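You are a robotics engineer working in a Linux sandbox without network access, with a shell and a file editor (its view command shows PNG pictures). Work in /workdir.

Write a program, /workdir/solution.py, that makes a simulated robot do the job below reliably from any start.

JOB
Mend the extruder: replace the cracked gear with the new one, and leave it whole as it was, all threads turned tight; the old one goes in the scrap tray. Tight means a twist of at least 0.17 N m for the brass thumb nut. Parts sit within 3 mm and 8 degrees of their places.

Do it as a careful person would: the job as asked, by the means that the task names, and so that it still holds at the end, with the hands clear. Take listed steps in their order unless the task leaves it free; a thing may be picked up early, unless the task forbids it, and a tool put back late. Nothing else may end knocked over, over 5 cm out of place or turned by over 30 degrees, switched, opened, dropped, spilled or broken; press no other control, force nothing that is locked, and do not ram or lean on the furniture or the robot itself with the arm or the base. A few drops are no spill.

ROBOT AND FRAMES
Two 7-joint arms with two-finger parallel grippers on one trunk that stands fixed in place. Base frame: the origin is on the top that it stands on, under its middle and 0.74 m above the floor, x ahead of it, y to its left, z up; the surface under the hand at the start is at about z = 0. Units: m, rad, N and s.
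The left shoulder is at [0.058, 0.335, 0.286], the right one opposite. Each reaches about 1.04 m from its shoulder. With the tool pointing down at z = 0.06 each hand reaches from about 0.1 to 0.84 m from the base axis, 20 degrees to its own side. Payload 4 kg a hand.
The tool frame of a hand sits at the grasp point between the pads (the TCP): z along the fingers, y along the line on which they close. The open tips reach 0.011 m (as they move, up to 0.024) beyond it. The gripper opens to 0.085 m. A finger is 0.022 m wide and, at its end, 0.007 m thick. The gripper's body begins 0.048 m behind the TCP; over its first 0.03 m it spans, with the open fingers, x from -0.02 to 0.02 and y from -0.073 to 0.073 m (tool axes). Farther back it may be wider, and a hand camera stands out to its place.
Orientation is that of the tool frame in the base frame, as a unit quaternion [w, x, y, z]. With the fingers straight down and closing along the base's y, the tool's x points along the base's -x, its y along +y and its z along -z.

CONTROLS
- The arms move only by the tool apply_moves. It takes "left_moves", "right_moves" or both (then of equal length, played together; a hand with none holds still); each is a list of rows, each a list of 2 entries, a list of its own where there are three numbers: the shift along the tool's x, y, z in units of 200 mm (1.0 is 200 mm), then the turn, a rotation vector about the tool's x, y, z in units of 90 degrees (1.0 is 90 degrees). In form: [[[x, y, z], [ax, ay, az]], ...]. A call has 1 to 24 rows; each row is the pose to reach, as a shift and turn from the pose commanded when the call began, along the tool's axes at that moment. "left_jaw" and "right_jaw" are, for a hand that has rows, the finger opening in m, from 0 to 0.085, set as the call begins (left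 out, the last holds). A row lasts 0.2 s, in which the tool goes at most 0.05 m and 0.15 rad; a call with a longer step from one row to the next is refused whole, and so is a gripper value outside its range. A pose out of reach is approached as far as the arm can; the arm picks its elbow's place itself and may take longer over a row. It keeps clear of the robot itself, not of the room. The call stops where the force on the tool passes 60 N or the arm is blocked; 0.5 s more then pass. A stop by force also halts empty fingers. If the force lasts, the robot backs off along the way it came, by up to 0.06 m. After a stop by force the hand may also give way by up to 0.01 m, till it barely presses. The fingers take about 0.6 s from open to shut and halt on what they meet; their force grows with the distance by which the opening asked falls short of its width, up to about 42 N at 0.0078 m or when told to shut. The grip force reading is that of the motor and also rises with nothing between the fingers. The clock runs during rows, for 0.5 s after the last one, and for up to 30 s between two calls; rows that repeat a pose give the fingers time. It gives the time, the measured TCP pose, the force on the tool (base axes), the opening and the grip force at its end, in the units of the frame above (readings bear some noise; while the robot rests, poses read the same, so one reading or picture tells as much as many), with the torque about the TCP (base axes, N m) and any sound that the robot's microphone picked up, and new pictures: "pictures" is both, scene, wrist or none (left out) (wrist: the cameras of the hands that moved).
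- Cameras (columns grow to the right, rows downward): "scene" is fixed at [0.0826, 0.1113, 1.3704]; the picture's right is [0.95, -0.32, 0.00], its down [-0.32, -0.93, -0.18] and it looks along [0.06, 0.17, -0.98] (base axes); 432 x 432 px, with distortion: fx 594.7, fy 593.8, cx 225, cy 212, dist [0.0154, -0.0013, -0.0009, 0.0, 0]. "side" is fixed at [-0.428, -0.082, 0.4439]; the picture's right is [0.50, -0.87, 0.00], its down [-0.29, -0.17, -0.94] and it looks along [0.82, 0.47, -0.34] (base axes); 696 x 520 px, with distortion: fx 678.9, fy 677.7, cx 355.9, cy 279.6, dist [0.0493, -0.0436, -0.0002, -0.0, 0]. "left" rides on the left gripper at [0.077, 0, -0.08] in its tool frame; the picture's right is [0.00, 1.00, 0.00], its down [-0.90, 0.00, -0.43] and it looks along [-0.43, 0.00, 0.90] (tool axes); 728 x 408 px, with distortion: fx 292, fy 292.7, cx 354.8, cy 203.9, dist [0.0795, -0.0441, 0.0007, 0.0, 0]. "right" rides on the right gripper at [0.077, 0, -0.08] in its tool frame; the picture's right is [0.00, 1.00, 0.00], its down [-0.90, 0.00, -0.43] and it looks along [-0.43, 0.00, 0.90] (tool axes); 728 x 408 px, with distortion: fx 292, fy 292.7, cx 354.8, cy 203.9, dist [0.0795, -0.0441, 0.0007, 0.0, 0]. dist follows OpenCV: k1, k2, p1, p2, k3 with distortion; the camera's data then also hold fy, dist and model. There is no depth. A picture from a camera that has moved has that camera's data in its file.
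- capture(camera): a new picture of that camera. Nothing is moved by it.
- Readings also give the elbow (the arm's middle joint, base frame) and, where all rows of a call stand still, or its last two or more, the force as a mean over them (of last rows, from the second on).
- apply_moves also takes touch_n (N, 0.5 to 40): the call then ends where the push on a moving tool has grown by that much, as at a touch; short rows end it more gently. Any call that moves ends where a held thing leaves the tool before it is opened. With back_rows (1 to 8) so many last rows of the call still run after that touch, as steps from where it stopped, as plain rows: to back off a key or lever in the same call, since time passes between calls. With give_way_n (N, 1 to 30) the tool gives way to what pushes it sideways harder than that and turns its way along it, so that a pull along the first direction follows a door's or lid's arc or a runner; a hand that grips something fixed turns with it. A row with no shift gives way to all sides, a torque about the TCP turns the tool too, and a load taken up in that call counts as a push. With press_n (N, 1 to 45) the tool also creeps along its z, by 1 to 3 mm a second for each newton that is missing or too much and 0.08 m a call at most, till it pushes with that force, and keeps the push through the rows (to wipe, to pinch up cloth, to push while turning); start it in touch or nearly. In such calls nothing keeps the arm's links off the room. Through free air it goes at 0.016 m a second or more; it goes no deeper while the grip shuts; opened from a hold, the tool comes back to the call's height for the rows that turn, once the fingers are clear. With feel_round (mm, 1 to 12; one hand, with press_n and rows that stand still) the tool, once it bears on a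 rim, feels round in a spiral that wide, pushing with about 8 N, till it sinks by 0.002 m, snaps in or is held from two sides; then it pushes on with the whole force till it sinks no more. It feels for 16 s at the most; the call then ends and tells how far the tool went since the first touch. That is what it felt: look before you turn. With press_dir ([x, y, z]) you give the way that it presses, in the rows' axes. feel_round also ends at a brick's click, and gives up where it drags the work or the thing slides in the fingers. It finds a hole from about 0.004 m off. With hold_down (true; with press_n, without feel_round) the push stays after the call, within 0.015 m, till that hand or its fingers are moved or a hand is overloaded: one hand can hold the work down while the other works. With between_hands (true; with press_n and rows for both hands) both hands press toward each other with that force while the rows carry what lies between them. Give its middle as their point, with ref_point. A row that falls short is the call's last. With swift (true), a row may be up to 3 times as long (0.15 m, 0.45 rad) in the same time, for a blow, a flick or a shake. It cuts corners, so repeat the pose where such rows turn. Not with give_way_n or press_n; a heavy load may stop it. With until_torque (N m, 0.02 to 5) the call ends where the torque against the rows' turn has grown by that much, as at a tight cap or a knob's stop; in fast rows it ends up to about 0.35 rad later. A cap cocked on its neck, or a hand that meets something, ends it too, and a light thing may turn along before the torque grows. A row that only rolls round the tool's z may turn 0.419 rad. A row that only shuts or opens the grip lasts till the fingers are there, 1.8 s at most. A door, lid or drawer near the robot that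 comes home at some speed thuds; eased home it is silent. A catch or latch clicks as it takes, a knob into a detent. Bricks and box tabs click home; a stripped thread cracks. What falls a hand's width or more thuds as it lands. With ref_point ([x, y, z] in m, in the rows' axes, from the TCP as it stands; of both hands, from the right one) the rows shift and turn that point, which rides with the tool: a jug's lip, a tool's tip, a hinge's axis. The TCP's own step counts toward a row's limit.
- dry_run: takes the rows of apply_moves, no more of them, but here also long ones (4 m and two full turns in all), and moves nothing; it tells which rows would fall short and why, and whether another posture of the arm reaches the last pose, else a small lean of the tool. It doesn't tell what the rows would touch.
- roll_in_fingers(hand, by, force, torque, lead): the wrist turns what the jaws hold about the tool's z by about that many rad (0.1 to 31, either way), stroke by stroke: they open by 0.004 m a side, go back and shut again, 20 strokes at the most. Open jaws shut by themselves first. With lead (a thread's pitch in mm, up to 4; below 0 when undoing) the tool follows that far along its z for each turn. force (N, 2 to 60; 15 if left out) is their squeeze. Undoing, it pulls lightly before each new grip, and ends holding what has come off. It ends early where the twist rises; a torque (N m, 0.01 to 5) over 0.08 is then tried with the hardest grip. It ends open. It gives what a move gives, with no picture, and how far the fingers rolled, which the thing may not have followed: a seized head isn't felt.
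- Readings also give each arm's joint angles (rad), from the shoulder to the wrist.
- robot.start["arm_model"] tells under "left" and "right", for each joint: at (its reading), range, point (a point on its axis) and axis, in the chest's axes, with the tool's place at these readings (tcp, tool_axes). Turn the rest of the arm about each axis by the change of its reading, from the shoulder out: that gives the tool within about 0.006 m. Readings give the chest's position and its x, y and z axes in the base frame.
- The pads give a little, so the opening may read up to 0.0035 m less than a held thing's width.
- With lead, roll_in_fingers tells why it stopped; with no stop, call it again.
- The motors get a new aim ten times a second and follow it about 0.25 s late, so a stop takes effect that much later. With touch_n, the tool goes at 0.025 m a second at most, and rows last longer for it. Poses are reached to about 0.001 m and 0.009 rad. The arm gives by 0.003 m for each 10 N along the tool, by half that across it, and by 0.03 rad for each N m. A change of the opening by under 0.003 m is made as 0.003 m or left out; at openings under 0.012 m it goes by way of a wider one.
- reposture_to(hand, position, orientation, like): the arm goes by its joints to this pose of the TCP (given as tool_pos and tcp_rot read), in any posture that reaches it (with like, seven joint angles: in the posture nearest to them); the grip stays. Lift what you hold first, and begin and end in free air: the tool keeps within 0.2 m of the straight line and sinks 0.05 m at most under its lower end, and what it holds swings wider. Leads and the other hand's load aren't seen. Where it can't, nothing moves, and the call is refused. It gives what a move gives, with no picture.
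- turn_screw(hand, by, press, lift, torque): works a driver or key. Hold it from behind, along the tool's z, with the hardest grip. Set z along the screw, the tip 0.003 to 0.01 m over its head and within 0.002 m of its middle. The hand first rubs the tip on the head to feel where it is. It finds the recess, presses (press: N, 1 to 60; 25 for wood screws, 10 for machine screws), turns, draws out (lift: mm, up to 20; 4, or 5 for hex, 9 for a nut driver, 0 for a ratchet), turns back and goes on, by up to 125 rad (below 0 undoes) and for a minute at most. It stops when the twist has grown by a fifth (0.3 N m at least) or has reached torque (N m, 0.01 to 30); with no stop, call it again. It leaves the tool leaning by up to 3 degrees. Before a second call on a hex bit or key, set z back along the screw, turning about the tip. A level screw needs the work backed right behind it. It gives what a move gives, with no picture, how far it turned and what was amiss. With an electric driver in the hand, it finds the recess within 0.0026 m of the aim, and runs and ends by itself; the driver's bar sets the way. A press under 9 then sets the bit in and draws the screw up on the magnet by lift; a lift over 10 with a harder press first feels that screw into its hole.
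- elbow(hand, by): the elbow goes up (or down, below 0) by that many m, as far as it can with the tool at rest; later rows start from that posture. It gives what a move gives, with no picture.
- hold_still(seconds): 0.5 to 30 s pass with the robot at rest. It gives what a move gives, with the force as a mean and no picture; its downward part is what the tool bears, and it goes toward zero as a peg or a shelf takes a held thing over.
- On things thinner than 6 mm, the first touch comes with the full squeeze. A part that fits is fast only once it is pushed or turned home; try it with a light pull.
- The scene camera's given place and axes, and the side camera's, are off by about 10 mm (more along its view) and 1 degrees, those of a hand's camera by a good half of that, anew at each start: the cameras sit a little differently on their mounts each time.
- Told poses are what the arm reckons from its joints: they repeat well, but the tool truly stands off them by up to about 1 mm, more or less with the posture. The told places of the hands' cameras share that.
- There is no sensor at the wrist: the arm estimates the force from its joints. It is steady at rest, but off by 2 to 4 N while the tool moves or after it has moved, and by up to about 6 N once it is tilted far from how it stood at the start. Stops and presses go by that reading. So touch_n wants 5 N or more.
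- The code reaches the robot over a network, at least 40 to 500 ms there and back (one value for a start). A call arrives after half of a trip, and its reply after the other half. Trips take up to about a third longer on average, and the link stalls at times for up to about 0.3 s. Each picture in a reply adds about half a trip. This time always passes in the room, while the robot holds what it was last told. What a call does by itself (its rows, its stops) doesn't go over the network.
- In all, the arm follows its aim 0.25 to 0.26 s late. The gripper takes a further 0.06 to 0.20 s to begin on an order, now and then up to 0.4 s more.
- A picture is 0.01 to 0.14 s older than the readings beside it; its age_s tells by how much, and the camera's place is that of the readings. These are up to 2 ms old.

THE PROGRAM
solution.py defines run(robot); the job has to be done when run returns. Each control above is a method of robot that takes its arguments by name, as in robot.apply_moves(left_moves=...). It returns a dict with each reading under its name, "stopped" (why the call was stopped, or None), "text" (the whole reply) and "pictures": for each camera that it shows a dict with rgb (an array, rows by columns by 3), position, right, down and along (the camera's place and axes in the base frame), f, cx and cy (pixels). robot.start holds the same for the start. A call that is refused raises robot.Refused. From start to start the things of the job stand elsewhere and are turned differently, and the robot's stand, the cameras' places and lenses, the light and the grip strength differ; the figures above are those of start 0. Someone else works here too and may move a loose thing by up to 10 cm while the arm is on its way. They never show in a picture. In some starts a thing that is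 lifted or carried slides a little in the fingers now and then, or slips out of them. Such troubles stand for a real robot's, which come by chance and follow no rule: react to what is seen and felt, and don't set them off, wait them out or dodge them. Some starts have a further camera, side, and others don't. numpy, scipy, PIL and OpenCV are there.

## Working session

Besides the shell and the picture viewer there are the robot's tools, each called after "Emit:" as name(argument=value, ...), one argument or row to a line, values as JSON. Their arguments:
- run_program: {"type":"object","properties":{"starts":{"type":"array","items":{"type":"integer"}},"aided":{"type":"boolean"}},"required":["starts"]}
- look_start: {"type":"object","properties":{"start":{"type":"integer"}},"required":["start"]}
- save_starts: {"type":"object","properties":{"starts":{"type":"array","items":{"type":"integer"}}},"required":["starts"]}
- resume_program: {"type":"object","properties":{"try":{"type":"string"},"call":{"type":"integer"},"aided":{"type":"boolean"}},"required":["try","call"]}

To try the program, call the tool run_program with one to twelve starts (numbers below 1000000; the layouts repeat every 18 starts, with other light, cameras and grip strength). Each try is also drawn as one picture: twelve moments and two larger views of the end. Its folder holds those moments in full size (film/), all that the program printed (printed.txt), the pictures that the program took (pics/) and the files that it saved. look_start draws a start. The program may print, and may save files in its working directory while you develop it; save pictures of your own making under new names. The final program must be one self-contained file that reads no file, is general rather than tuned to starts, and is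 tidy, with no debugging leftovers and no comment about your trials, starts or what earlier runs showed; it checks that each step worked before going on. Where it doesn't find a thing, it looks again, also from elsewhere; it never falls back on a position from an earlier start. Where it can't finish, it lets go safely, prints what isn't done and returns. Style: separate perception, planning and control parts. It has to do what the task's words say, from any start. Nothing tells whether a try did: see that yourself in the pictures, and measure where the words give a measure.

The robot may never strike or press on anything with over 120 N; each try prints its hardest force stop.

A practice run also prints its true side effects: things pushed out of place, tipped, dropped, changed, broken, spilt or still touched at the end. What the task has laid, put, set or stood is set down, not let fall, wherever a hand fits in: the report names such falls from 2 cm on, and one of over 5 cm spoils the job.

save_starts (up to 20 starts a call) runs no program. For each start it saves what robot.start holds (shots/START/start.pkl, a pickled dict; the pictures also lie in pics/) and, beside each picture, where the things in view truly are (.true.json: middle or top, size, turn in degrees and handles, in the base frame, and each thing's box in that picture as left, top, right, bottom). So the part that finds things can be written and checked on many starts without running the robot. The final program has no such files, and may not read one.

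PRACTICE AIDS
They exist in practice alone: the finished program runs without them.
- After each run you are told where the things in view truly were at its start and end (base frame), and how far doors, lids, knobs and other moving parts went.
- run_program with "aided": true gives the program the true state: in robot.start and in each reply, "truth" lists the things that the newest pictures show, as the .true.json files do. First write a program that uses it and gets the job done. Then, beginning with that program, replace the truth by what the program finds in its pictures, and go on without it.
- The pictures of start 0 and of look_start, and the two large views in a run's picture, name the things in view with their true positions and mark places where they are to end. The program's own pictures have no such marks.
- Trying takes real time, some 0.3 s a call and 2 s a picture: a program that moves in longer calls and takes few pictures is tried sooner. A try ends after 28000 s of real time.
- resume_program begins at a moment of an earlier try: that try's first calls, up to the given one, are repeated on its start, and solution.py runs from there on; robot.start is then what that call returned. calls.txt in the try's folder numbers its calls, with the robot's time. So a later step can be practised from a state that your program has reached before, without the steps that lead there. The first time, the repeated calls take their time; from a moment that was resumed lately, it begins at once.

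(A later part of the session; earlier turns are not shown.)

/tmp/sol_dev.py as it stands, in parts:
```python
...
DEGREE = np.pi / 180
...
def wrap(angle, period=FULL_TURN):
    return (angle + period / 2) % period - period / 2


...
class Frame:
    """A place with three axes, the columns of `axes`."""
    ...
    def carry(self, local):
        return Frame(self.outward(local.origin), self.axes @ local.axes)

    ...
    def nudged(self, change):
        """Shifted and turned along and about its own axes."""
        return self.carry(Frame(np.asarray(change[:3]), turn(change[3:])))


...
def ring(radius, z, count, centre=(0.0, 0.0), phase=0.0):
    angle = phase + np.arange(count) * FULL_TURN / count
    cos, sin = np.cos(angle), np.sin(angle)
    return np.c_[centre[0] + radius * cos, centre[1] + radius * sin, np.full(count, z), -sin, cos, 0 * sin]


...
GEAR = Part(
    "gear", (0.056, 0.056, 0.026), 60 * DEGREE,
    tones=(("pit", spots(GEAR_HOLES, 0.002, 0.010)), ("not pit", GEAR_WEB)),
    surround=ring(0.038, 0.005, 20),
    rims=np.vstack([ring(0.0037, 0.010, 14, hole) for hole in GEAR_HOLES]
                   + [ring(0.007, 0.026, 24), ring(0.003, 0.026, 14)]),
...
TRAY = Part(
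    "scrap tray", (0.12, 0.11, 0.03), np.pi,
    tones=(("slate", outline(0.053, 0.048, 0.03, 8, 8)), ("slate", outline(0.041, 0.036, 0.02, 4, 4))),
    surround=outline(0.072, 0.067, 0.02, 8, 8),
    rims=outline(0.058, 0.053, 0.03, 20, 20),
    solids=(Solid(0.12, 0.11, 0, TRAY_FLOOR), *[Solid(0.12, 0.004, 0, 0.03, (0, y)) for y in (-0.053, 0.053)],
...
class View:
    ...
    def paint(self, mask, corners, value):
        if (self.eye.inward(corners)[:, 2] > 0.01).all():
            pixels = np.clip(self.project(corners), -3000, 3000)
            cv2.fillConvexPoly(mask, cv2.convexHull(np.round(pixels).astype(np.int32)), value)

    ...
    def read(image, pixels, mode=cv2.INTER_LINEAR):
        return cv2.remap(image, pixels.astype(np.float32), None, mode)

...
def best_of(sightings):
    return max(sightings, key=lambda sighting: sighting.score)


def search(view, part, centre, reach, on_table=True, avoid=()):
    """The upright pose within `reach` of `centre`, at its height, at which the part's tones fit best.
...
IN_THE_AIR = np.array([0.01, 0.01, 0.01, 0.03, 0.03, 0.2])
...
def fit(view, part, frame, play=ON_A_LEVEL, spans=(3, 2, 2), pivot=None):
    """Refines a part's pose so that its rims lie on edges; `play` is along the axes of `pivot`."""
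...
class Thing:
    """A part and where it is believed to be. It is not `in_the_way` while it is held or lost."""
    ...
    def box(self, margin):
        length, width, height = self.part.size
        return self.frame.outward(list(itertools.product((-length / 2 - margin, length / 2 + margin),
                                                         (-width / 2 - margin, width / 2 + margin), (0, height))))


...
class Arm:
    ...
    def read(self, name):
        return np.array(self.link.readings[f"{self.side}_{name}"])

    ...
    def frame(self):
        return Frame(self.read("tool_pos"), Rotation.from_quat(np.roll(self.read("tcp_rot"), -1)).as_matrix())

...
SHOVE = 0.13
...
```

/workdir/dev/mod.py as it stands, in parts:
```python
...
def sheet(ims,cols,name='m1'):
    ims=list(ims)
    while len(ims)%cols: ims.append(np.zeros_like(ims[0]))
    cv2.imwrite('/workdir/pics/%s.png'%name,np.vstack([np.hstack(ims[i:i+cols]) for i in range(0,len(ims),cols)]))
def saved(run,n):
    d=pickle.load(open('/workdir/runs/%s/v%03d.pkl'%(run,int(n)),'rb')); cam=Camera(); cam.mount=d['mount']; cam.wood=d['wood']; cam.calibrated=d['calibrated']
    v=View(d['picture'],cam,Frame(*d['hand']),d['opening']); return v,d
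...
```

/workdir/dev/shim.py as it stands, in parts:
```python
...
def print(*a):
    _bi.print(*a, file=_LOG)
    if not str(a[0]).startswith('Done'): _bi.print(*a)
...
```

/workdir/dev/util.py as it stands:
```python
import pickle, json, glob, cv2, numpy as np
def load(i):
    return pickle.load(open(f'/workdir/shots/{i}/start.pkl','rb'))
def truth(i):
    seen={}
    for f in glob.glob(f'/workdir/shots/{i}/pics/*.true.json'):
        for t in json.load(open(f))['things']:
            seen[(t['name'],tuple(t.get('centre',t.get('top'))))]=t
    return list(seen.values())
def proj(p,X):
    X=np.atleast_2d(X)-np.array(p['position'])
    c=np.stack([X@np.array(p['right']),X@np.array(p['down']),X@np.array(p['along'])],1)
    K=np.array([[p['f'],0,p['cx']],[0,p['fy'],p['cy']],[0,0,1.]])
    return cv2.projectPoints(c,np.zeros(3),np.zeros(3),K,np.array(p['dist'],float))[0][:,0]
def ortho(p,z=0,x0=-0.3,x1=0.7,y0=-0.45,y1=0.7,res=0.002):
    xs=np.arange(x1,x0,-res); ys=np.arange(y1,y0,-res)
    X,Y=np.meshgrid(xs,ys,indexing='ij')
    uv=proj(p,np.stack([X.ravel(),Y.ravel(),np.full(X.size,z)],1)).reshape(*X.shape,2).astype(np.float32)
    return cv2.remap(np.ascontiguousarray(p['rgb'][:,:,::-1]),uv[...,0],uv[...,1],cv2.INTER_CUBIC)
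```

```bash
cd /workdir && cat src/p3_perception.py
```

```text
# =============================================================================
# Perception
# =============================================================================

WOOD_TINT = np.array([0.09, -0.19])
"""By how much the table's top differs from grey, in log(red/green) and log(blue/green)."""


def disc(span):
    return cv2.getStructuringElement(cv2.MORPH_ELLIPSE, (span, span))


class Camera:
    """What has been learnt about one camera: how it sits on its mount and how it shows the table."""

    def __init__(self):
        self.mount = np.zeros(6)
        self.wood = None
        self.calibrated = False

    def learn_colours(self, view):
        """The table's colour is the commonest one that has a grey to go with it."""
        colours, seen = view.sample(lattice(np.arange(-0.1, 0.6, 0.004), np.arange(-0.5, 0.6, 0.004), 0)[:, :, 0])
        colours = colours[seen & (colours[..., 2] > 4.2) & (colours[..., 2] < 5.53)]
        bins = np.arange(-0.6, 0.6, 0.01)
        counts = ndimage.gaussian_filter(np.histogram2d(colours[:, 0], colours[:, 1], (bins, bins))[0], 2)
        greys = ndimage.shift(ndimage.gaussian_filter(counts, 2), WOOD_TINT / 0.01, order=1)
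        likely = np.exp(-0.5 * ((bins[:-1] - WOOD_TINT[1]) / 0.15) ** 2)
        score = counts * np.sqrt(greys + 0.002 * counts.max()) * likely
        tint = bins[list(np.unravel_index(score.argmax(), score.shape))] + 0.005
        alike = colours[np.abs(colours[:, :2] - tint).max(1) < 0.05]
        self.wood = np.median(alike, 0) if len(alike) else np.r_[WOOD_TINT, 5.0]


class View:
    """One picture. `hand` and `opening` tell where the fingers hide it, if it is a hand camera's."""

    def __init__(self, picture, camera, hand=None, opening=0.0):
        self.camera = camera
        self.hand = hand
        axes = np.array([picture["right"], picture["down"], picture["along"]], float).T
        self.told = Frame(np.array(picture["position"], float), Rotation.from_matrix(axes).as_matrix())
        self.focus = np.array([picture["f"], picture.get("fy", picture["f"])])
        self.middle = np.array([picture["cx"], picture["cy"]])
        self.distortion = np.array(picture.get("dist", np.zeros(5)), float)
        self.rgb = cv2.GaussianBlur(np.asarray(picture["rgb"], np.float32), (0, 0), 0.6)
        light = np.log(self.rgb + 8)
        self.colours = np.dstack([light[..., 0] - light[..., 1], light[..., 2] - light[..., 1], light[..., 1]])
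        self.clear = np.ones(self.rgb.shape[:2], np.uint8)
        if hand is not None:
            self.hide_fingers(opening)

    @property
    def eye(self):
        return self.told.nudged(self.camera.mount)

    def hide_fingers(self, opening):
        tip = fingertip(opening)
        inner, outer = opening / 2 - 0.0015, opening / 2 + 0.009
        sections = [(tip + 0.001, 0.012, inner, outer), (tip - 0.04, 0.012, inner, outer + 0.006),
                    (tip - 0.045, 0.015, inner, outer + 0.02), (-0.055, 0.02, inner, 0.075)]
        for side, k in itertools.product((-1, 1), range(len(sections) - 1)):
            corners = [(x, side * y, z) for z, half, near, far in sections[k:k + 2]
                       for x in (-half, half) for y in (near, far)]
            self.paint(self.clear, self.hand.outward(corners), 0)

    def paint(self, mask, corners, value):
        if (self.eye.inward(corners)[:, 2] > 0.01).all():
            pixels = np.clip(self.project(corners), -3000, 3000)
            cv2.fillConvexPoly(mask, cv2.convexHull(np.round(pixels).astype(np.int32)), value)

    def project(self, points, eye=None):
        local = (eye or self.eye).inward(points)
        flat = local[..., :2] / np.maximum(local[..., 2:], 1e-4)
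        x, y = flat[..., 0], flat[..., 1]
        k1, k2, p1, p2, k3 = self.distortion
        square = np.minimum(x * x + y * y, 2.0)
        gain = 1 + square * (k1 + square * (k2 + square * k3))
        bent = np.stack([x * gain + 2 * p1 * x * y + p2 * (square + 2 * x * x),
                         y * gain + p1 * (square + 2 * y * y) + 2 * p2 * x * y], -1)
        return np.clip(bent * self.focus + self.middle, -1e4, 1e4)

    def pixel_size(self, point):
        return max(self.eye.inward(point)[2], 0.05) / self.focus[0]

    @staticmethod
    def read(image, pixels, mode=cv2.INTER_LINEAR):
        return cv2.remap(image, pixels.astype(np.float32), None, mode)

    def sample(self, grid):
        """The colours at a grid of points, and which of the points are in sight."""
        pixels = self.project(grid)
        return self.read(self.colours, pixels), self.read(self.clear, pixels, cv2.INTER_NEAREST) > 0

    def tone(self, name, colours, cell=None):
        """How well colours fit a named tone, from 0 to 1."""
        if name.startswith("not "):
            return 1 - self.tone(name[4:], colours, cell)
        red, blue, light = np.moveaxis(colours - self.camera.wood.astype(np.float32), -1, 0)
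        warmth = 1 + 2.04 * red - 4.3 * blue
        hue = 0.9 * red + 0.43 * blue
        redness = hue + 0.025 * (warmth - 1)
        glare = min(0.24, 5.56 - float(self.camera.wood[2]))

        def pit():
            span = 2 * int(0.0055 / cell) + 1
            return ramp(cv2.morphologyEx(light, cv2.MORPH_BLACKHAT, disc(span)), 0.08, 0.45)

        return {
            "pit": pit,
            "toothed": lambda: ramp(cv2.GaussianBlur(pit(), (0, 0), 0.002 / cell), 0.05, 0.3),
            "wood": lambda: (ramp(warmth, 0.3, 0.55) * ramp(warmth, 3.0, 2.2) * ramp(np.abs(hue), 0.11, 0.07)
                             * ramp(light, -1.4, -1.0)),
            "orange": lambda: ramp(redness, 0.04, 0.11) * ramp(warmth, 0.7, 1.3),
            "brass": lambda: np.maximum(ramp(redness, -0.01, -0.07) * ramp(warmth, 0.7, 1.3),
                                        0.8 * ramp(light, glare - 0.08, glare)),
            "grey": lambda: ramp(warmth, 0.8, 0.45) * ramp(light, -1.0, -0.6),
            "tan": lambda: ramp(warmth, 0.5, 0.9) * ramp(hue, 0.2, 0.1),
            "slate": lambda: ramp(warmth, 0.6, 0.25) * ramp(light, 0.35, 0.1) * ramp(light, -2.0, -1.6),
            "dark": lambda: ramp(light, -0.15, -0.45),
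        }[name]()


UNSEEN = 0.35
"""How well a point that is out of sight counts as fitting any tone."""


@dataclass
class Sighting:
    frame: Frame
    score: float


def best_of(sightings):
    return max(sightings, key=lambda sighting: sighting.score)


def search(view, part, centre, reach, on_table=True, avoid=()):
    """The upright pose within `reach` of `centre`, at its height, at which the part's tones fit best.

    `avoid` lists (place, radius) where it is not to be looked for."""
    cell = max(0.7 * view.pixel_size(centre), part.radius / 50, reach / 400)
    tones = part.tones + ((("wood", part.surround),) if on_table else ())
    margin = int(max(np.hypot(points[:, 0], points[:, 1]).max() for _, points in tones) / cell) + 2
    half = int(reach / cell) + 1 + margin
    steps = np.arange(-half, half + 1) * cell
    grid = lattice(steps, steps, 0)[:, :, 0] + centre
    yaws = np.arange(0, part.period or 1e-9, min(1.5 * cell / part.radius, 5 * DEGREE))

    promise = (np.linalg.norm(grid - centre, axis=-1) <= reach).astype(np.float32)
    for place, radius in avoid:
        promise *= np.linalg.norm((grid - place)[..., :2], axis=-1) > radius
    samples = {z: view.sample(grid + z * UP) for z in {points[0, 2] for _, points in tones}}
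    layers = []
    for name, points in tones:
        colours, seen = samples[points[0, 2]]
        layer = np.where(seen, view.tone(name, colours, cell), UNSEEN).astype(np.float32)
        cells = np.round([points[:, :3] @ turn_z(yaw).T / cell for yaw in yaws]).astype(int)
        kernel = np.zeros((2 * margin + 1,) * 2, np.float32)
        np.add.at(kernel, (cells[..., 0] + margin, cells[..., 1] + margin), 1 / cells[..., 0].size)
        promise *= cv2.filter2D(layer * seen, -1, kernel) + 0.01
        layers.append((layer.ravel(), cells[..., 0] * len(steps) + cells[..., 1]))

    count = min(2500, int((promise > 0).sum()))
    if not count:
        return Sighting(Frame.upright(centre), 0.0)
    places = np.argpartition(-promise.ravel(), count)[:count]
    scores = np.prod([[layer[places[:, None] + offsets].mean(1) for offsets in by_yaw] for layer, by_yaw in layers], 0)
    best_yaw, best_place = np.unravel_index(scores.argmax(), scores.shape)
    points = grid.reshape(-1, 3)[places]
    peak = ((scores[best_yaw] >= 0.95 * scores.max())
            & (np.linalg.norm(points - points[best_place], axis=1) < part.radius / 3))
    return Sighting(Frame.upright(points[peak].mean(0), yaws[best_yaw]), float(scores.max()))


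def face_bridge(views, part, frame):
    """Of the bridge's two ways round, the one with the shaft's hole and the screw where they are seen."""
    if part not in (BRIDGE, EXTRUDER):
        return frame
    marks = spots([(SHAFT_X, 0), (SCREW_X, 0)], 0.0015, BRIDGE_TOP if part is EXTRUDER else part.size[2])[None, :, :3]
    ways = [frame, frame.nudged([0, 0, 0, 0, 0, np.pi])]
    return min(ways, key=lambda way: sum(view.tone("orange", view.sample(way.outward(marks))[0]).sum() for view in views))


def find_edges(view, rims, frame, eye, span):
    """For each point of the rims the strongest edge within `span` pixels across it."""
    points = frame.outward(rims[:, :3])
    pixels = view.project(points, eye)
    along = view.project(points + 1e-4 * rims[:, 3:] @ frame.axes.T, eye) - pixels
    across = np.c_[along[:, 1], -along[:, 0]] / (np.linalg.norm(along, axis=1, keepdims=True) + 1e-12)
    offsets = np.arange(-span - 1, span + 1.01, 0.5)
    track = pixels[:, None] + offsets[None, :, None] * across[:, None]
    profile = view.read(view.rgb, track)
    clear = view.read(view.clear, track, cv2.INTER_NEAREST)
    slope = np.linalg.norm(profile[:, 2:] - profile[:, :-2], axis=2) * clear[:, 2:] * clear[:, :-2]
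    offsets = offsets[1:-1]
    peak = np.argmax((slope * np.exp(-0.5 * (offsets / span) ** 2))[:, 1:-1], 1) + 1
    before, top, after = (slope[np.arange(len(peak)), peak + k] for k in (-1, 0, 1))
    offset = offsets[peak] + 0.25 * (before - after) / np.minimum(before - 2 * top + after, -1e-6)
    seen = clear[:, clear.shape[1] // 2 - 2:clear.shape[1] // 2 + 3].all(1)
    found = seen & (top >= before) & (top >= after) & (top > 6)
    return pixels + offset[:, None] * across, across, found, seen


# How far a thing may be expected to shift along and turn about its own axes.
ON_A_LEVEL = np.array([0.01, 0.01, 0, 0, 0, 0.2])
IN_THE_AIR = np.array([0.01, 0.01, 0.01, 0.03, 0.03, 0.2])
IN_THE_FINGERS = np.array([0.0007, 0.0005, 0.003, 0, 0.03, 0.01])
MOUNT_PLAY = np.array([0.005, 0.005, 0.007, 0.01, 0.01, 0.01])


def settle(misses, values, scatter, outlier):
    """Robust least squares on pixel misses, with a unit prior on each value."""
    for _ in range(5):
        miss = misses(values)
        slopes = np.array([(misses(values + step) - miss) / 1e-4 for step in 1e-4 * np.eye(len(values))])
        weighted = slopes / (1 + (miss / outlier) ** 2) / scatter ** 2
        values = values - np.linalg.solve(weighted @ slopes.T + np.eye(len(values)), weighted @ miss + values)
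    return values


def edge_misses(view, part, frame, eye, edges):
    pixels, across, found, _ = edges
    return ((view.project(frame.outward(part.rims[:, :3]), eye) - pixels) * across).sum(1)[found]


def share_on_edges(view, part, frame, edges, within):
    """The share of the rims in sight that lies within so many pixels of an edge."""
    close = np.abs(edge_misses(view, part, frame, view.eye, edges)) < within
    return close.sum() / max(edges[3].sum(), 0.4 * len(part.rims))


def fit(view, part, frame, play=ON_A_LEVEL, spans=(3, 2, 2), pivot=None):
    """Refines a part's pose so that its rims lie on edges; `play` is along the axes of `pivot`."""
    free, eye, pivot = np.flatnonzero(play), view.eye, pivot or frame
    local = pivot.relate(frame)

    def pose(values):
        return pivot.nudged(np.bincount(free, values, 6) * play).carry(local)

    values = np.zeros(len(free))
    for span in spans:
        edges = find_edges(view, part.rims, pose(values), eye, span)
        values = settle(lambda v: edge_misses(view, part, pose(v), eye, edges), values, 1.5, span / 4)
    return Sighting(pose(values), share_on_edges(view, part, pose(values), edges, 0.8))


def locate(view, part, centre, reach, on_table=True, avoid=()):
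    """A part's pose from a hand camera's picture, or None."""
    rough = search(view, part, centre, reach, on_table, avoid)
    if rough.score < part.doubt:
        return None
    frame = face_bridge([view], part, rough.frame)
    if view.camera.calibrated:
        fine = fit(view, part, frame, spans=(4, 3, 2, 2))
    else:
        fine = fit(view, part, frame, IN_THE_AIR, (10, 6, 3, 2) if part.radius > 0.05 else (4, 3, 2, 2))
    return fine if fine.score > 0.4 else None


def sits_at(view, part, frame):
    """Whether a part is seen in this pose."""
    found = fit(view, part, frame, spans=(4, 3, 2, 2))
    return found.score > 0.35 and level_distance(found.frame.origin, frame.origin) < 0.002


def locate_in_hand(view, part, in_hand):
    """How a held part lies in the hand now, given how it lay: it may have slid down and turned between the pads."""
    pads = Frame.upright(view.hand.outward([0, 0, fingertip(part.width) - 0.005]), view.hand.yaw)
    local = pads.relate(view.hand.carry(in_hand))

    def attempt(sag, tilt):
        return fit(view, part, pads.nudged([0, 0, -sag, 0, tilt, 0]).carry(local), IN_THE_FINGERS, (3, 2, 2), pads)

    best = attempt(0, 0)
    tries = itertools.product(np.arange(6) * 0.002, np.arange(-2, 3) * 7 * DEGREE)
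    other = best_of(attempt(*start) for start in tries)
    best = other if other.score > best.score + 0.12 else best
    return Sighting(view.hand.relate(best.frame), best.score)


def glimpse(view, part, centre, reach, on_table, avoid):
    """Where within `reach` of `centre` something most like a part in any posture shows."""
    points = part.tones[0][1] * [1, 1, 0.7, 1, 1, 1]
    tones = tuple((tone, points) for tone, zones in part.looks if "rim" in zones)
    return search(view, replace(part, tones=tones), centre, reach, on_table, avoid)


class Patch:
    """What a view shows of a part about a point, laid out square to the line of sight.

    A part's picture has zones: face and rim of its first solid, the rest, bore and other holes, and what is about it."""
    ZONES = {zone: k + 1 for k, zone in enumerate(("face", "rim", "rest", "bore", "holes", "about"))}

    def __init__(self, view, part, centre, reach):
        self.part, self.cell = part, min(part.radius / 20, 0.0015)
        eye = view.eye
        self.range = np.linalg.norm(centre - eye.origin)
        towards = Rotation.align_vectors(centre - eye.origin, eye.axes[:, 2])[0].as_matrix()
        self.frame = Frame(eye.origin, towards @ eye.axes)
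        self.half, self.play = int(1.15 * part.radius / self.cell) + 6, int(reach / self.cell) + 2
        steps = np.arange(-self.half - self.play, self.half + self.play + 1) * self.cell
        colours, seen = view.sample(self.frame.outward(lattice(steps, steps, self.range)[:, :, 0].swapaxes(0, 1)))
        self.layers = [np.where(seen, view.tone(tone, colours, self.cell), UNSEEN).astype(np.float32) for tone, _ in part.looks]
        self.sieves = [np.isin(np.arange(256), [self.ZONES[zone] for zone in zones.split()]).astype(np.float32)
                       for _, zones in part.looks]

    def cells(self, points):
        local = self.frame.inward(points)
        return local[..., :2] / local[..., 2:] * self.range / self.cell

    def sketch(self, frame):
        """The zones of the part in this pose."""
        sketch = np.zeros((2 * self.half + 1,) * 2, np.uint8)
        height = frame.inward(self.frame.origin)[2]

        def fill(points, zone):
            corners = np.round(8 * (self.cells(frame.outward(points)) + self.half)).astype(np.int32)
            cv2.fillConvexPoly(sketch, cv2.convexHull(corners), self.ZONES[zone], shift=3)

        for solid in sorted(self.part.solids, key=lambda solid: -abs(height - np.clip(height, solid.bottom, solid.top))):
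            first, end = solid is self.part.solids[0], int(height > solid.top)
            fill(solid.corners, "rim" if first else "rest")
            if end or height < solid.bottom:
                fill(solid.corners[end::2], "face" if first else "rest")
                for k, mouth in enumerate(solid.mouths[end]):
                    fill(mouth, "holes" if k else "bore")
        sketch[(sketch == 0) & (cv2.dilate(sketch, disc(11)) > 0)] = self.ZONES["about"]
        return sketch

    def evidence(self, frame):
        """For each of the part's looks its area in this pose, and how much of that fits at each shift across the view."""
        sketch = self.sketch(frame)
        masks = [sieve[sketch] for sieve in self.sieves]
        return [mask.sum() for mask in masks], [cv2.matchTemplate(*pair, cv2.TM_CCORR) for pair in zip(self.layers, masks)]


def all_postures(part):
    """Axes spread over all the ways in which a part can lie."""
    postures = []
    for tilt in np.arange(0, 181, 18) * DEGREE:
        for side in np.linspace(0, FULL_TURN, int(20 * abs(np.sin(tilt))) + 1, endpoint=False):
            postures += [turn(tilt * heading(side)) @ turn_z(spin)
                         for spin in np.arange(0, min(part.period, np.pi) or 0.1, 15 * DEGREE)]
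    return postures


def pose_rater(views, part, odds, centre, extent, step):
    """A function that finds the best place for a part with given axes, its middle within `extent` of `centre`."""
    shifts = lattice(*[np.arange(-round(half / step), round(half / step) + 1) * step for half in extent])
    shifts = shifts.reshape(-1, shifts.shape[2], 3)
    patches = [Patch(view, part, centre, np.linalg.norm(extent)) for view in views]
    offsets = [(patch.cells(centre + shifts) + patch.play).astype(np.float32) for patch in patches]
    likely = odds(centre + shifts)

    def rate(axes):
        frame = Frame(centre - axes @ part.middle, axes)
        area = np.full(len(part.looks), 10.0)
        fitting = 0.6 * area[:, None, None]
        for patch, offset in zip(patches, offsets):
            areas, fits = patch.evidence(frame)
            area, fitting = area + areas, fitting + [View.read(each, offset) for each in fits]
        lowest = part.lowest(frame) + shifts[0, :, 2]
        at_rest = ramp(np.abs(frame.tilt - np.array(part.rests)).min(), 25 * DEGREE, 0) * ramp(np.abs(lowest), 0.01, 0)
        scores = np.prod(fitting / area[:, None, None], 0) * likely * ramp(lowest, -0.02, -0.002) * (1 + 0.25 * at_rest)
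        best = np.unravel_index(scores.argmax(), scores.shape)
        return Sighting(frame.shifted(shifts[best]), float(scores[best]))

    return rate


def find_posture(views, part, centres, odds):
    """The pose of a part that lies anyhow with its middle near one of the centres, from views from several sides.

    `odds` tells for points how likely its middle is to be there."""
    postures, rough = all_postures(part), []
    for centre in centres:
        rate = pose_rater(views, part, odds, centre, (0.03, 0.03, 0.016), 0.002)
        rough += [rate(axes) for axes in postures]
    rough.sort(key=lambda sighting: -sighting.score)
    refined = []
    while rough and len(refined) < 5:
        frame = rough[0].frame
        rough = [other for other in rough if frame.relate(other.frame).tilt > 40 * DEGREE]
        rate = pose_rater(views, part, odds, frame.outward(part.middle), (0.005,) * 3, 0.0005)
        best = rate(frame.axes)
        for step in np.array([8, 8, 4, 4, 2, 2]) * DEGREE:
            best = best_of(rate(turn(step * np.array(change)) @ best.frame.axes)
                           for change in itertools.product((0, -1, 1), repeat=3))
        refined.append(best)
    return best_of(refined)


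class Calibration:
    """Finds how a hand's camera sits on its mount from views of one part that stands on the table."""

    def __init__(self, camera, part):
        self.camera, self.part = camera, part
        self.views, self.edges = [], {}
        self.frame = None

    def add(self, view, sighting):
        """Takes in a view, with the part's pose as it alone shows it, if it does."""
        self.views.append(view)
        if sighting:
            frame = sighting.frame
            self.frame = self.frame or Frame.upright(frame.origin * [1, 1, 0], frame.yaw)
            surplus = frame.yaw - self.frame.yaw - wrap(frame.yaw - self.frame.yaw, min(self.part.period, np.pi) or 1e-9)
            self.edges[view] = find_edges(view, self.part.rims, frame.nudged([0, 0, 0, 0, 0, -surplus]), view.eye, 2)
            self.adjust((30, 3, 1))

    def adjust(self, outliers):
        start = self.frame

        def unpack(values):
            return start.nudged(np.bincount([0, 1, 5], values[:3], 6) * 2 * ON_A_LEVEL), values[3:] * MOUNT_PLAY

        def misses(values):
            frame, mount = unpack(values)
            return np.concatenate([edge_misses(view, self.part, frame, view.told.nudged(mount), edges)
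                                   for view, edges in self.edges.items()])

        values = np.r_[0, 0, 0, self.camera.mount / MOUNT_PLAY]
        for outlier in outliers:
            values = settle(misses, values, 2.5, outlier)
        self.frame, self.camera.mount = unpack(values)

    def finish(self):
        """Fits all views together, and returns whether they agree; if not, what was learnt is dropped."""
        if self.frame is not None:
            for span in (4, 3, 2, 2):
                self.frame = face_bridge(self.views, self.part, self.frame)
                self.edges = {view: find_edges(view, self.part.rims, self.frame, view.eye, span) for view in self.views}
                self.adjust([span / 3])
        agreeing = [share_on_edges(view, self.part, self.frame, edges, 1.2) > 0.4 for view, edges in self.edges.items()]
        self.camera.calibrated = sum(agreeing) >= max(3, len(self.views) - 2)
        if not self.camera.calibrated:
            self.camera.mount = np.zeros(6)
        return self.camera.calibrated


def flute_ripple(view, base):
    """The ripple that a nut's flutes make along its rim, as a phase at each point, and where that is in sight."""
    rims = np.array([ring(radius, NUT.size[2], 10 * FLUTES)[:, :3] for radius in np.linspace(0.0105, 0.0125, 5)])
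    colours, seen = view.sample(base + rims)
    detail = (colours - ndimage.uniform_filter1d(colours, 10, axis=1, mode="wrap")) * [1, 1, 0.5]
    wave = np.exp(1j * FLUTES * np.arctan2(rims[..., 1:2], rims[..., :1]))
    ripple = ndimage.uniform_filter1d(detail * wave, 20, axis=1, mode="wrap")
    return ripple / (np.abs(ripple) + 0.03), ndimage.minimum_filter1d(seen, 20, axis=1, mode="wrap")


def stillness(before, after, base):
    """From 1 if two views from one place show a nut's flutes alike, to -1 if it has turned by half a flute."""
    (first, seen), (second, seen_too) = flute_ripple(before, base), flute_ripple(after, base)
    first, second = first[seen & seen_too], second[seen & seen_too]
    return np.vdot(first, second).real / (np.linalg.norm(first) * np.linalg.norm(second) + 1e-9)
```

```bash
cd /workdir/dev && cat > t34.py <<'E'
from mod import *
ims=[]
for run,n in (('033_start12',262),('033_start12',269),('033_start16',151),('033_start3',162),('033_start3',170)):
    while not os.path.exists('/workdir/runs/%s/v%03d.pkl'%(run,n)): n+=1
    v,d=saved(run,n); print(run,n,v.camera.wood,v.camera.calibrated)
    ims.append(np.clip(np.asarray(d['picture']['rgb']),0,255).astype(np.uint8)[:,:,::-1])
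sheet(ims,2)
E
python t34.py; python lg.py 033_start3 150 175 | cut -c1-200
```

```text
033_start12 262 [ 0.0915 -0.1829  5.2228] True
033_start12 269 [ 0.0915 -0.1829  5.2228] True
033_start16 151 [ 0.1069 -0.1899  5.1183] True
033_start3 162 [ 0.1516 -0.2775  5.1531] True
033_start3 170 [ 0.1516 -0.2775  5.1531] True
#150 t358.7 r go<set_down<lay_aside n2 p[0.1847 0.3066 0.1111] y33.9 l0.3 o0.0244 g0 F[-0.4, -0.1, 0.3] q7 -0.74 e0.01
 search cracked gear reach 0.02 score 0.99 [0.184 0.3072 0. ]
 locate cracked gear 0.80 [0.185 0.307 0. ] ERR [ 1. -1. 0.] yaw -0.7 
=== step 5 begins after call 151
#153 t363.5 r go<travel<hover n11 j0.025 p[0.1935 0.3036 0.112 ] y-26.2 l30.2 o0.0244 g0 F[1.0, 0.4, -0.6] q7 -1.32 e-0.00
 search cracked gear reach 0.035 score 0.85 [0.1831 0.307 0. ]
 locate cracked gear 0.62 [0.1836 0.3073 0. ] ERR [-0.4 -0.7 -0. ] yaw -0.2 
#155 t365.5 r go<grasp<fetch n2 p[0.1932 0.3023 0.0667] y-26.2 l30.2 o0.0244 g0 F[-0.3, -0.3, 0.7] q7 -1.27 e-0.01
#156 t367.6 r descend<close_on<grasp n6 p[0.1918 0.3032 0.0416] y-26.2 l29.5 o0.0244 g0 F[0.6, 0.0, 1.6] q7 -1.25 e-0.01
#157 t369.0 r set_jaw<close_on<grasp n1 j0.0 p[0.192 0.3032 0.0421] y-26.2 l29.5 o0.0141 g42 F[0.7, 0.1, 1.7] q7 -1.25 e-0.01
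 take_measured cracked gear 0.38 moved [-0.6 0.3 0. ] in hand [12. 0. 41.6] ERR [-1. 0.8 0. ] yaw -0.7 
#159 t370.9 r go<fetch<scrap_old_gear n2 p[0.1919 0.3028 0.0815] y-26.2 l29.4 o0.0141 g42 F[-0.7, 0.6, 0.0] q7 -1.29 e-0.01
#161 t373.5 r go<travel<travel_to_any n4 p[0.2051 0.4147 0.1201] y-54.0 l29.6 o0.0141 g42 F[-0.7, -1.6, -0.4] q7 -1.86 e0.01
 search scrap tray reach 0.13 score 0.52 [0.1814 0.4354 0. ] ERR [10.4 -9.6 -0. ] yaw 2.0 
#164 t375.9 r go<travel<set_down n1 p[0.1936 0.4259 0.0883] y-54.3 l29.5 o0.0141 g42 F[0.3, 0.0, 0.3] q7 -1.86 e0.01
#165 t379.1 r descend<set_down<discard n11 p[0.1913 0.4254 0.0461] y-54.2 l29.5 o0.0141 g42 F[0.4, 0.5, 1.7] q7 -1.82 e0.01 STOP row 11: touch
#166 t380.4 r set_jaw<release<set_down n1 j0.025099999999999997 p[0.1912 0.4254 0.0459] y-54.3 l29.1 o0.0248 g0 F[0.7, 0.6, 0.8] q7 -1.83 e0.01
#167 t381.8 r go<set_down<discard n2 p[0.1911 0.4242 0.1163] y-54.3 l29.0 o0.0248 g0 F[-0.8, 0.0, -0.9] q7 -1.91 e0.01
#169 t383.9 r go<travel<travel_to_any n2 p[0.2138 0.3962 0.1598] y-54.6 l30.5 o0.0248 g0 F[-0.4, -0.5, 1.0] q7 -1.85 e0.01
 search scrap tray reach 0.13 score 0.75 [0.181 0.4358 0. ] ERR [10. -9.2 0. ] yaw -8.3 
 search gear reach 0.04 score 0.97 [0.1854 0.4317 0.004 ]
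=== step 6 begins after call 170
#172 t388.3 r go<travel<hover n9 j0.025 p[0.2194 0.2874 0.129 ] y3.6 l15.0 o0.0248 g0 F[-0.5, 1.1, -0.2] q7 -1.08 e0.00
#173 t391.1 r go<travel<hover n9 j0.025 p[0.2352 0.2353 0.1101] y72.6 l-0.0 o0.0248 g0 F[-0.1, 0.5, 0.3] q7 -0.04 e-0.02
 search new gear reach 0.035 score 1.00 [0.2318 0.2348 0. ]
 locate new gear 0.76 [0.2319 0.2351 0. ] ERR [ 0.9 0.1 -0. ] yaw -0.3 
#175 t393.2 r go<grasp<fetch n2 p[0.2324 0.235 0.066 ] y72.6 l0.1 o0.0248 g0 F[-0.3, 0.4, -0.2] q7 -0.05 e-0.02
```

View /workdir/pics/m1.png

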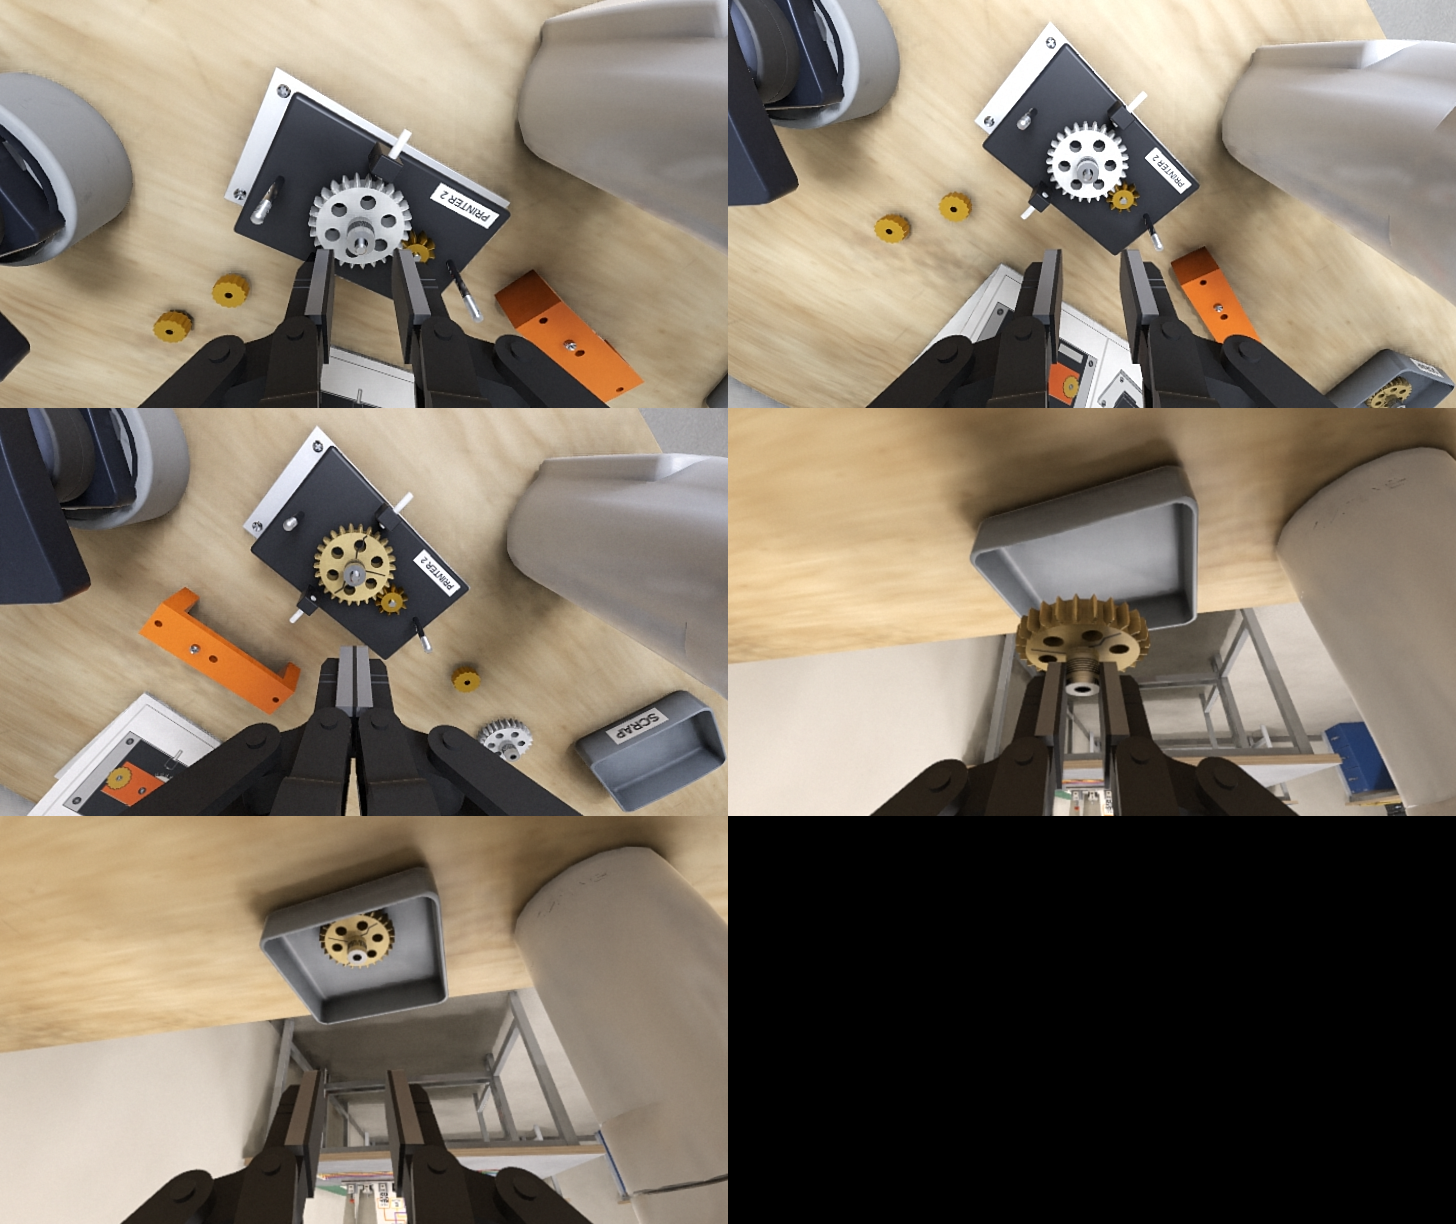

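```bash
cd /workdir/dev && cat > t35.py <<'E'
from mod import *
import re
cases=[]
for p in sorted(glob.glob('/workdir/runs/0[23][0-9]_*/log.txt')):
    run=p.split('/')[3]; L=open(p).read().split('\n')
    for i,l in enumerate(L):
        if 'search scrap tray reach 0.13' in l:
            m=re.match(r'#(\d+) capture',L[i-1])
            if m: cases.append((run,int(m.group(1))))
print(len(cases))
def err(fr,t): return np.hypot(*(fr.origin-t['centre'])[:2])*1000, wrap(fr.yaw-t['yaw']*DEGREE,np.pi)/DEGREE
out=[]
for run,n in cases:
    v,d=saved(run,n); t=[t for t in d['truth'] or [] if t['name']=='scrap tray']
    if not t: continue
    t=t[0]
    if d['load']: v.paint(v.clear, Thing(GEAR, v.hand.carry(Frame(*d['in_hand']))).box(0.003), 0)
    c=np.array(t['centre'])*[1,1,0]
    f=search(v,TRAY,c,SHOVE); a=fit(v,TRAY,f.frame,spans=(8,5,3,2))
    t0=time.time()
    starts=[f.frame.nudged([x,y,0,0,0,yaw]) for x,y in np.vstack([[0,0],ring(0.012,0,6)[:,:2]]) for yaw in (0,np.pi/2)]
    b=best_of(fit(v,TRAY,s,spans=(8,5,3,2)) for s in starts)
    cc=best_of(fit(v,TRAY,s,IN_THE_AIR,spans=(8,5,3,2)) for s in starts)
    print(run,n,'cal' if d['calibrated'] else '   ','load' if d['load'] else '    ','%.2f %4.1f %4.0f | %.2f %4.1f %4.0f | %.2f %4.1f %4.0f | %.2f %4.1f %4.0f'%(f.score,*err(f.frame,t),a.score,*err(a.frame,t),b.score,*err(b.frame,t),cc.score,*err(cc.frame,t)),'%.1fs'%(time.time()-t0))
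E
python t35.py
```

```text
77
024_start10 176 cal load 0.64  3.1   -4 | 0.79  2.2    0 | 0.79  2.2    0 | 0.88  2.1   -0 0.2s
024_start10 185 cal      0.98  1.3    3 | 0.81  2.1   -0 | 0.81  2.1   -0 | 0.80  2.2   -0 0.2s
024_start11 199 cal load 0.76 10.0  -90 | 0.54  6.3   89 | 0.83  0.6   -1 | 0.83  0.8   -1 0.2s
024_start11 208 cal      0.79  3.2   -1 | 0.72  0.9   -0 | 0.72  0.9   -0 | 0.74  0.9   -0 0.2s
024_start13 143 cal load 0.80 12.2   82 | 0.25 10.4   81 | 0.63  1.2   -1 | 0.73  2.1   -1 0.2s
024_start13 154 cal      1.00  0.5   -3 | 0.55  0.9   -0 | 0.62  1.3   -1 | 0.80  1.1   -0 0.2s
024_start16 139 cal load 0.92  1.6   -8 | 0.66  1.5   -0 | 0.66  1.5   -0 | 0.84  1.6    0 0.2s
024_start16 148 cal      1.00  1.6    2 | 0.74  0.5   -0 | 0.74  0.5   -0 | 0.72 16.6   90 0.2s
024_start17 180 cal load 0.79  5.3   -0 | 0.70  1.7   -0 | 0.76  5.1   -0 | 0.83  2.2   -0 0.2s
024_start17 189 cal      0.89  2.9   -0 | 0.78  1.4   -0 | 0.80  1.5   -0 | 0.82  1.5   -0 0.2s
024_start2 158 cal load 0.80  9.4    8 | 0.28 13.2    1 | 0.62  1.4   -0 | 0.83  3.0   -0 0.2s
024_start2 167 cal      1.00  2.4   -5 | 0.62  2.7   -0 | 0.62  2.7   -0 | 0.86  2.9    0 0.2s
024_start25 198 cal load 0.84  4.0    0 | 0.61  4.7    0 | 0.70  2.0    0 | 0.82  2.9    0 0.2s
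024_start25 207 cal      1.00  3.3  -89 | 0.46  5.3   89 | 0.79  1.6   -0 | 0.79  1.7   -0 0.2s
024_start3 141 cal load 0.81  9.4    5 | 0.63  3.4   -0 | 0.63  3.4   -0 | 0.86  0.7   -0 0.2s
024_start3 150 cal      0.77 13.2    0 | 0.39 17.9   -0 | 0.68  2.5   -0 | 0.84  0.9   -0 0.1s
024_start8 139 cal load 0.98  0.5    3 | 0.65  1.7    0 | 0.65  1.7    0 | 0.72  1.5    1 0.2s
024_start8 148 cal      0.82  6.4  -88 | 0.46  5.4  -90 | 0.78  1.4    0 | 0.83  1.6    0 0.2s
024_start9 194 cal load 0.91  0.8    6 | 0.71  2.2   -0 | 0.71  2.2   -0 | 0.80  2.4   -0 0.2s
024_start9 203 cal      1.00  0.5    1 | 0.66  2.7   -0 | 0.66  2.7   -0 | 0.71  2.6   -0 0.1s
025_start1 145 cal load 0.98  2.6    4 | 0.59  2.2    0 | 0.60  2.3    0 | 0.75  2.7    0 0.2s
025_start1 153 cal      1.00  0.8  -90 | 0.42  4.9  -90 | 0.75  2.4    0 | 0.84  2.5    0 0.2s
025_start13 144 cal load 0.82 14.2  -87 | 0.47 17.0   90 | 0.59  1.0   -1 | 0.70  2.2   -1 0.2s
025_start13 154 cal      0.99  3.8    2 | 0.56  0.5   -0 | 0.60  0.6   -0 | 0.71  2.0   -0 0.2s
025_start16 145 cal load 0.96  0.9   -5 | 0.54  0.7   -1 | 0.54  0.7   -1 | 0.84  1.3   -0 0.2s
025_start16 153 cal      1.00  1.1   -5 | 0.72  0.5   -0 | 0.74  0.6   -0 | 0.71  9.0   90 0.2s
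025_start4 184 cal load 0.72  4.0    4 | 0.75  2.9   -0 | 0.75  2.9   -0 | 0.88  3.3   -0 0.2s
025_start4 193 cal      1.00  0.7   -4 | 0.76  3.1   -0 | 0.76  3.1   -0 | 0.79  3.9   -1 0.2s
027_start8 148 cal load 0.96  3.4  -88 | 0.39  4.0  -90 | 0.59  1.6    1 | 0.84  3.7  -89 0.2s
029_start12 345     load 0.55  7.8  -85 | 0.28  7.1  -85 | 0.37  4.7    4 | 0.71  2.2    1 0.2s
029_start12 353          0.88  8.6    1 | 0.58  4.1    1 | 0.58  4.1    1 | 0.85  3.5    1 0.2s
029_start17 192 cal load 0.56  1.6   -7 | 0.63  1.1   -0 | 0.63  1.1   -0 | 0.76  1.0   -0 0.2s
029_start17 200 cal      0.88  2.9    1 | 0.78  1.0   -0 | 0.78  1.0   -0 | 0.76  2.7   -0 0.2s
029_start5 186 cal load 0.79  2.4  -88 | 0.39  6.3  -90 | 0.54  1.6    0 | 0.55  8.1    0 0.2s
029_start7 293 cal load 0.50  4.2  -89 | 0.55  4.1  -90 | 0.70  1.2    0 | 0.75  0.8    0 0.2s
029_start7 302 cal      0.91  2.3   -2 | 0.70  2.2    0 | 0.70  2.2    0 | 0.69  2.1    0 0.2s
030_start18 194 cal load 0.65  0.1    2 | 0.41  1.4    0 | 0.41  1.4    0 | 0.64  4.8   90 0.2s
030_start18 202 cal      0.94  0.4   -5 | 0.49  1.9   -1 | 0.53  7.0   90 | 0.57 10.2   90 0.2s
030_start24 142 cal load 0.51  3.6    1 | 0.57  0.4   -1 | 0.57  0.4   -1 | 0.55  0.0   -1 0.2s
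030_start24 151 cal      0.45  9.9   88 | 0.67  6.5   89 | 0.73  6.6   90 | 0.77  3.0   -0 0.2s
030_start30 217 cal load 0.50  1.3    6 | 0.50  1.0    1 | 0.50  1.0    1 | 0.78  1.4    0 0.2s
030_start30 230 cal      0.93  4.3   -1 | 0.40  0.8    0 | 0.51  8.0  -90 | 0.81  0.8    0 0.2s
030_start31 154 cal load 0.84  0.7   -1 | 0.58  0.7   -0 | 0.59 16.1   -0 | 0.87  0.6    0 0.2s
030_start31 164 cal      0.97  0.8    0 | 0.38  0.9   -0 | 0.53  1.7   -0 | 0.79  1.0   -0 0.2s
030_start32 198 cal load 0.68  0.7    7 | 0.76  1.6    0 | 0.76  1.6    0 | 0.73 10.7  -90 0.2s
030_start32 206 cal      1.00  1.1   -5 | 0.61  1.3    0 | 0.68  1.8    0 | 0.64  1.8    0 0.2s
030_start34 144 cal load 0.74  1.8    1 | 0.58  1.8   -1 | 0.58  1.8   -1 | 0.72  8.4  -89 0.2s
030_start34 154 cal      0.92  2.2    2 | 0.42  1.3   -1 | 0.49  1.8    0 | 0.73  0.6    0 0.2s
030_start35 185 cal load 0.50  4.5   87 | 0.16  4.0   85 | 0.37  8.1   90 | 0.48  1.0   -1 0.2s
030_start35 193 cal      0.86  3.6   89 | 0.40  5.9   89 | 0.66  0.6   -0 | 0.61  1.0   -0 0.2s
030_start43 187 cal load 0.50  9.8  -89 | 0.09 10.2  -86 | 0.66  1.5    0 | 0.68  1.5    0 0.1s
030_start43 197 cal      0.86  4.1   -3 | 0.74  1.4   -0 | 0.78  1.5   -0 | 0.83  1.4   -0 0.2s
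033_start1 157 cal load 0.86  1.1    4 | 0.80  2.2    0 | 0.80  2.2    0 | 0.70  2.2    0 0.2s
033_start1 166 cal      0.57  8.0    1 | 0.69  2.4    0 | 0.78  1.0    0 | 0.80  1.0    0 0.2s
033_start12 210 cal load 0.57  1.7   -6 | 0.43  1.6   -1 | 0.47 13.2   -0 | 0.56 13.6    0 0.2s
033_start12 218 cal      0.92  1.9   -6 | 0.46  1.2   -0 | 0.49  7.4  -90 | 0.62 12.9    0 0.1s
033_start13 186 cal load 0.66  2.2   -1 | 0.41  0.7   -1 | 0.47  8.3   90 | 0.70  8.8   90 0.2s
033_start13 195 cal      0.94  0.9    0 | 0.43  1.0   -0 | 0.50  7.6   90 | 0.63  5.3   -0 0.1s
033_start14 198 cal load 0.61  2.8    5 | 0.68  1.5    0 | 0.68  1.5    0 | 0.80  1.8    0 0.2s
033_start14 206 cal      0.92  2.5   -4 | 0.49  1.5   -0 | 0.64  1.3    0 | 0.77  1.5    0 0.2s
033_start16 277 cal load 0.72  6.1   86 | 0.47  8.3   90 | 0.60  1.4   -0 | 0.86  2.2   -0 0.2s
033_start16 388 cal load 0.49  1.8  -87 | 0.20  2.1  -86 | 0.48  1.5    0 | 0.62  1.9   -0 0.2s
033_start16 396 cal      0.84  2.7    2 | 0.75  0.7   -0 | 0.75  0.7   -0 | 0.86  0.7   -0 0.2s
033_start2 162 cal load 0.56  2.2    1 | 0.66  1.9   -0 | 0.66  1.9   -0 | 0.71  2.3   -0 0.2s
033_start2 171 cal      1.00  0.6   -6 | 0.54  1.2   -1 | 0.59  1.3   -0 | 0.75  2.1   -1 0.1s
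033_start25 179 cal load 0.51  6.2  -89 | 0.38  3.0   89 | 0.64  2.3    0 | 0.72  2.8    0 0.2s
033_start25 188 cal      0.97  1.7   -3 | 0.54  2.1    0 | 0.54  2.1    0 | 0.60  4.1    0 0.1s
033_start3 162 cal load 0.52 14.6    2 | 0.63 18.7   -0 | 0.69  1.4    0 | 0.72  2.3    0 0.2s
033_start3 170 cal      0.76 13.3   -8 | 0.20 17.7   -2 | 0.72  2.2   -0 | 0.71  0.5   -0 0.1s
033_start4 241 cal load 0.64  0.5   89 | 0.25  2.9  -88 | 0.71  2.0   -1 | 0.63 11.7   -1 0.2s
033_start4 250 cal      0.94  3.3   -4 | 0.68  2.2   -0 | 0.68  2.2   -0 | 0.80  0.5   -0 0.2s
033_start7 182 cal load 0.49  4.1   -2 | 0.80  1.9    0 | 0.80  1.9    0 | 0.82  2.4    0 0.2s
033_start7 191 cal      0.97  1.9   -5 | 0.70  1.9    0 | 0.70  1.9    0 | 0.70  2.3    0 0.2s
033_start8 161 cal load 0.84  1.8   -1 | 0.73  1.2    0 | 0.73  1.2    0 | 0.79  1.5    0 0.2s
033_start8 170 cal      1.00  3.5    1 | 0.62  2.1    0 | 0.62  2.1    0 | 0.62  1.1    1 0.2s
033_start9 213 cal load 0.58  2.6    3 | 0.23  1.5    2 | 0.51  4.7   90 | 0.67  0.6   -0 0.2s
033_start9 221 cal      0.94  1.7   -1 | 0.64  2.2   -0 | 0.64  2.2   -0 | 0.69  2.3   -0 0.2s
```

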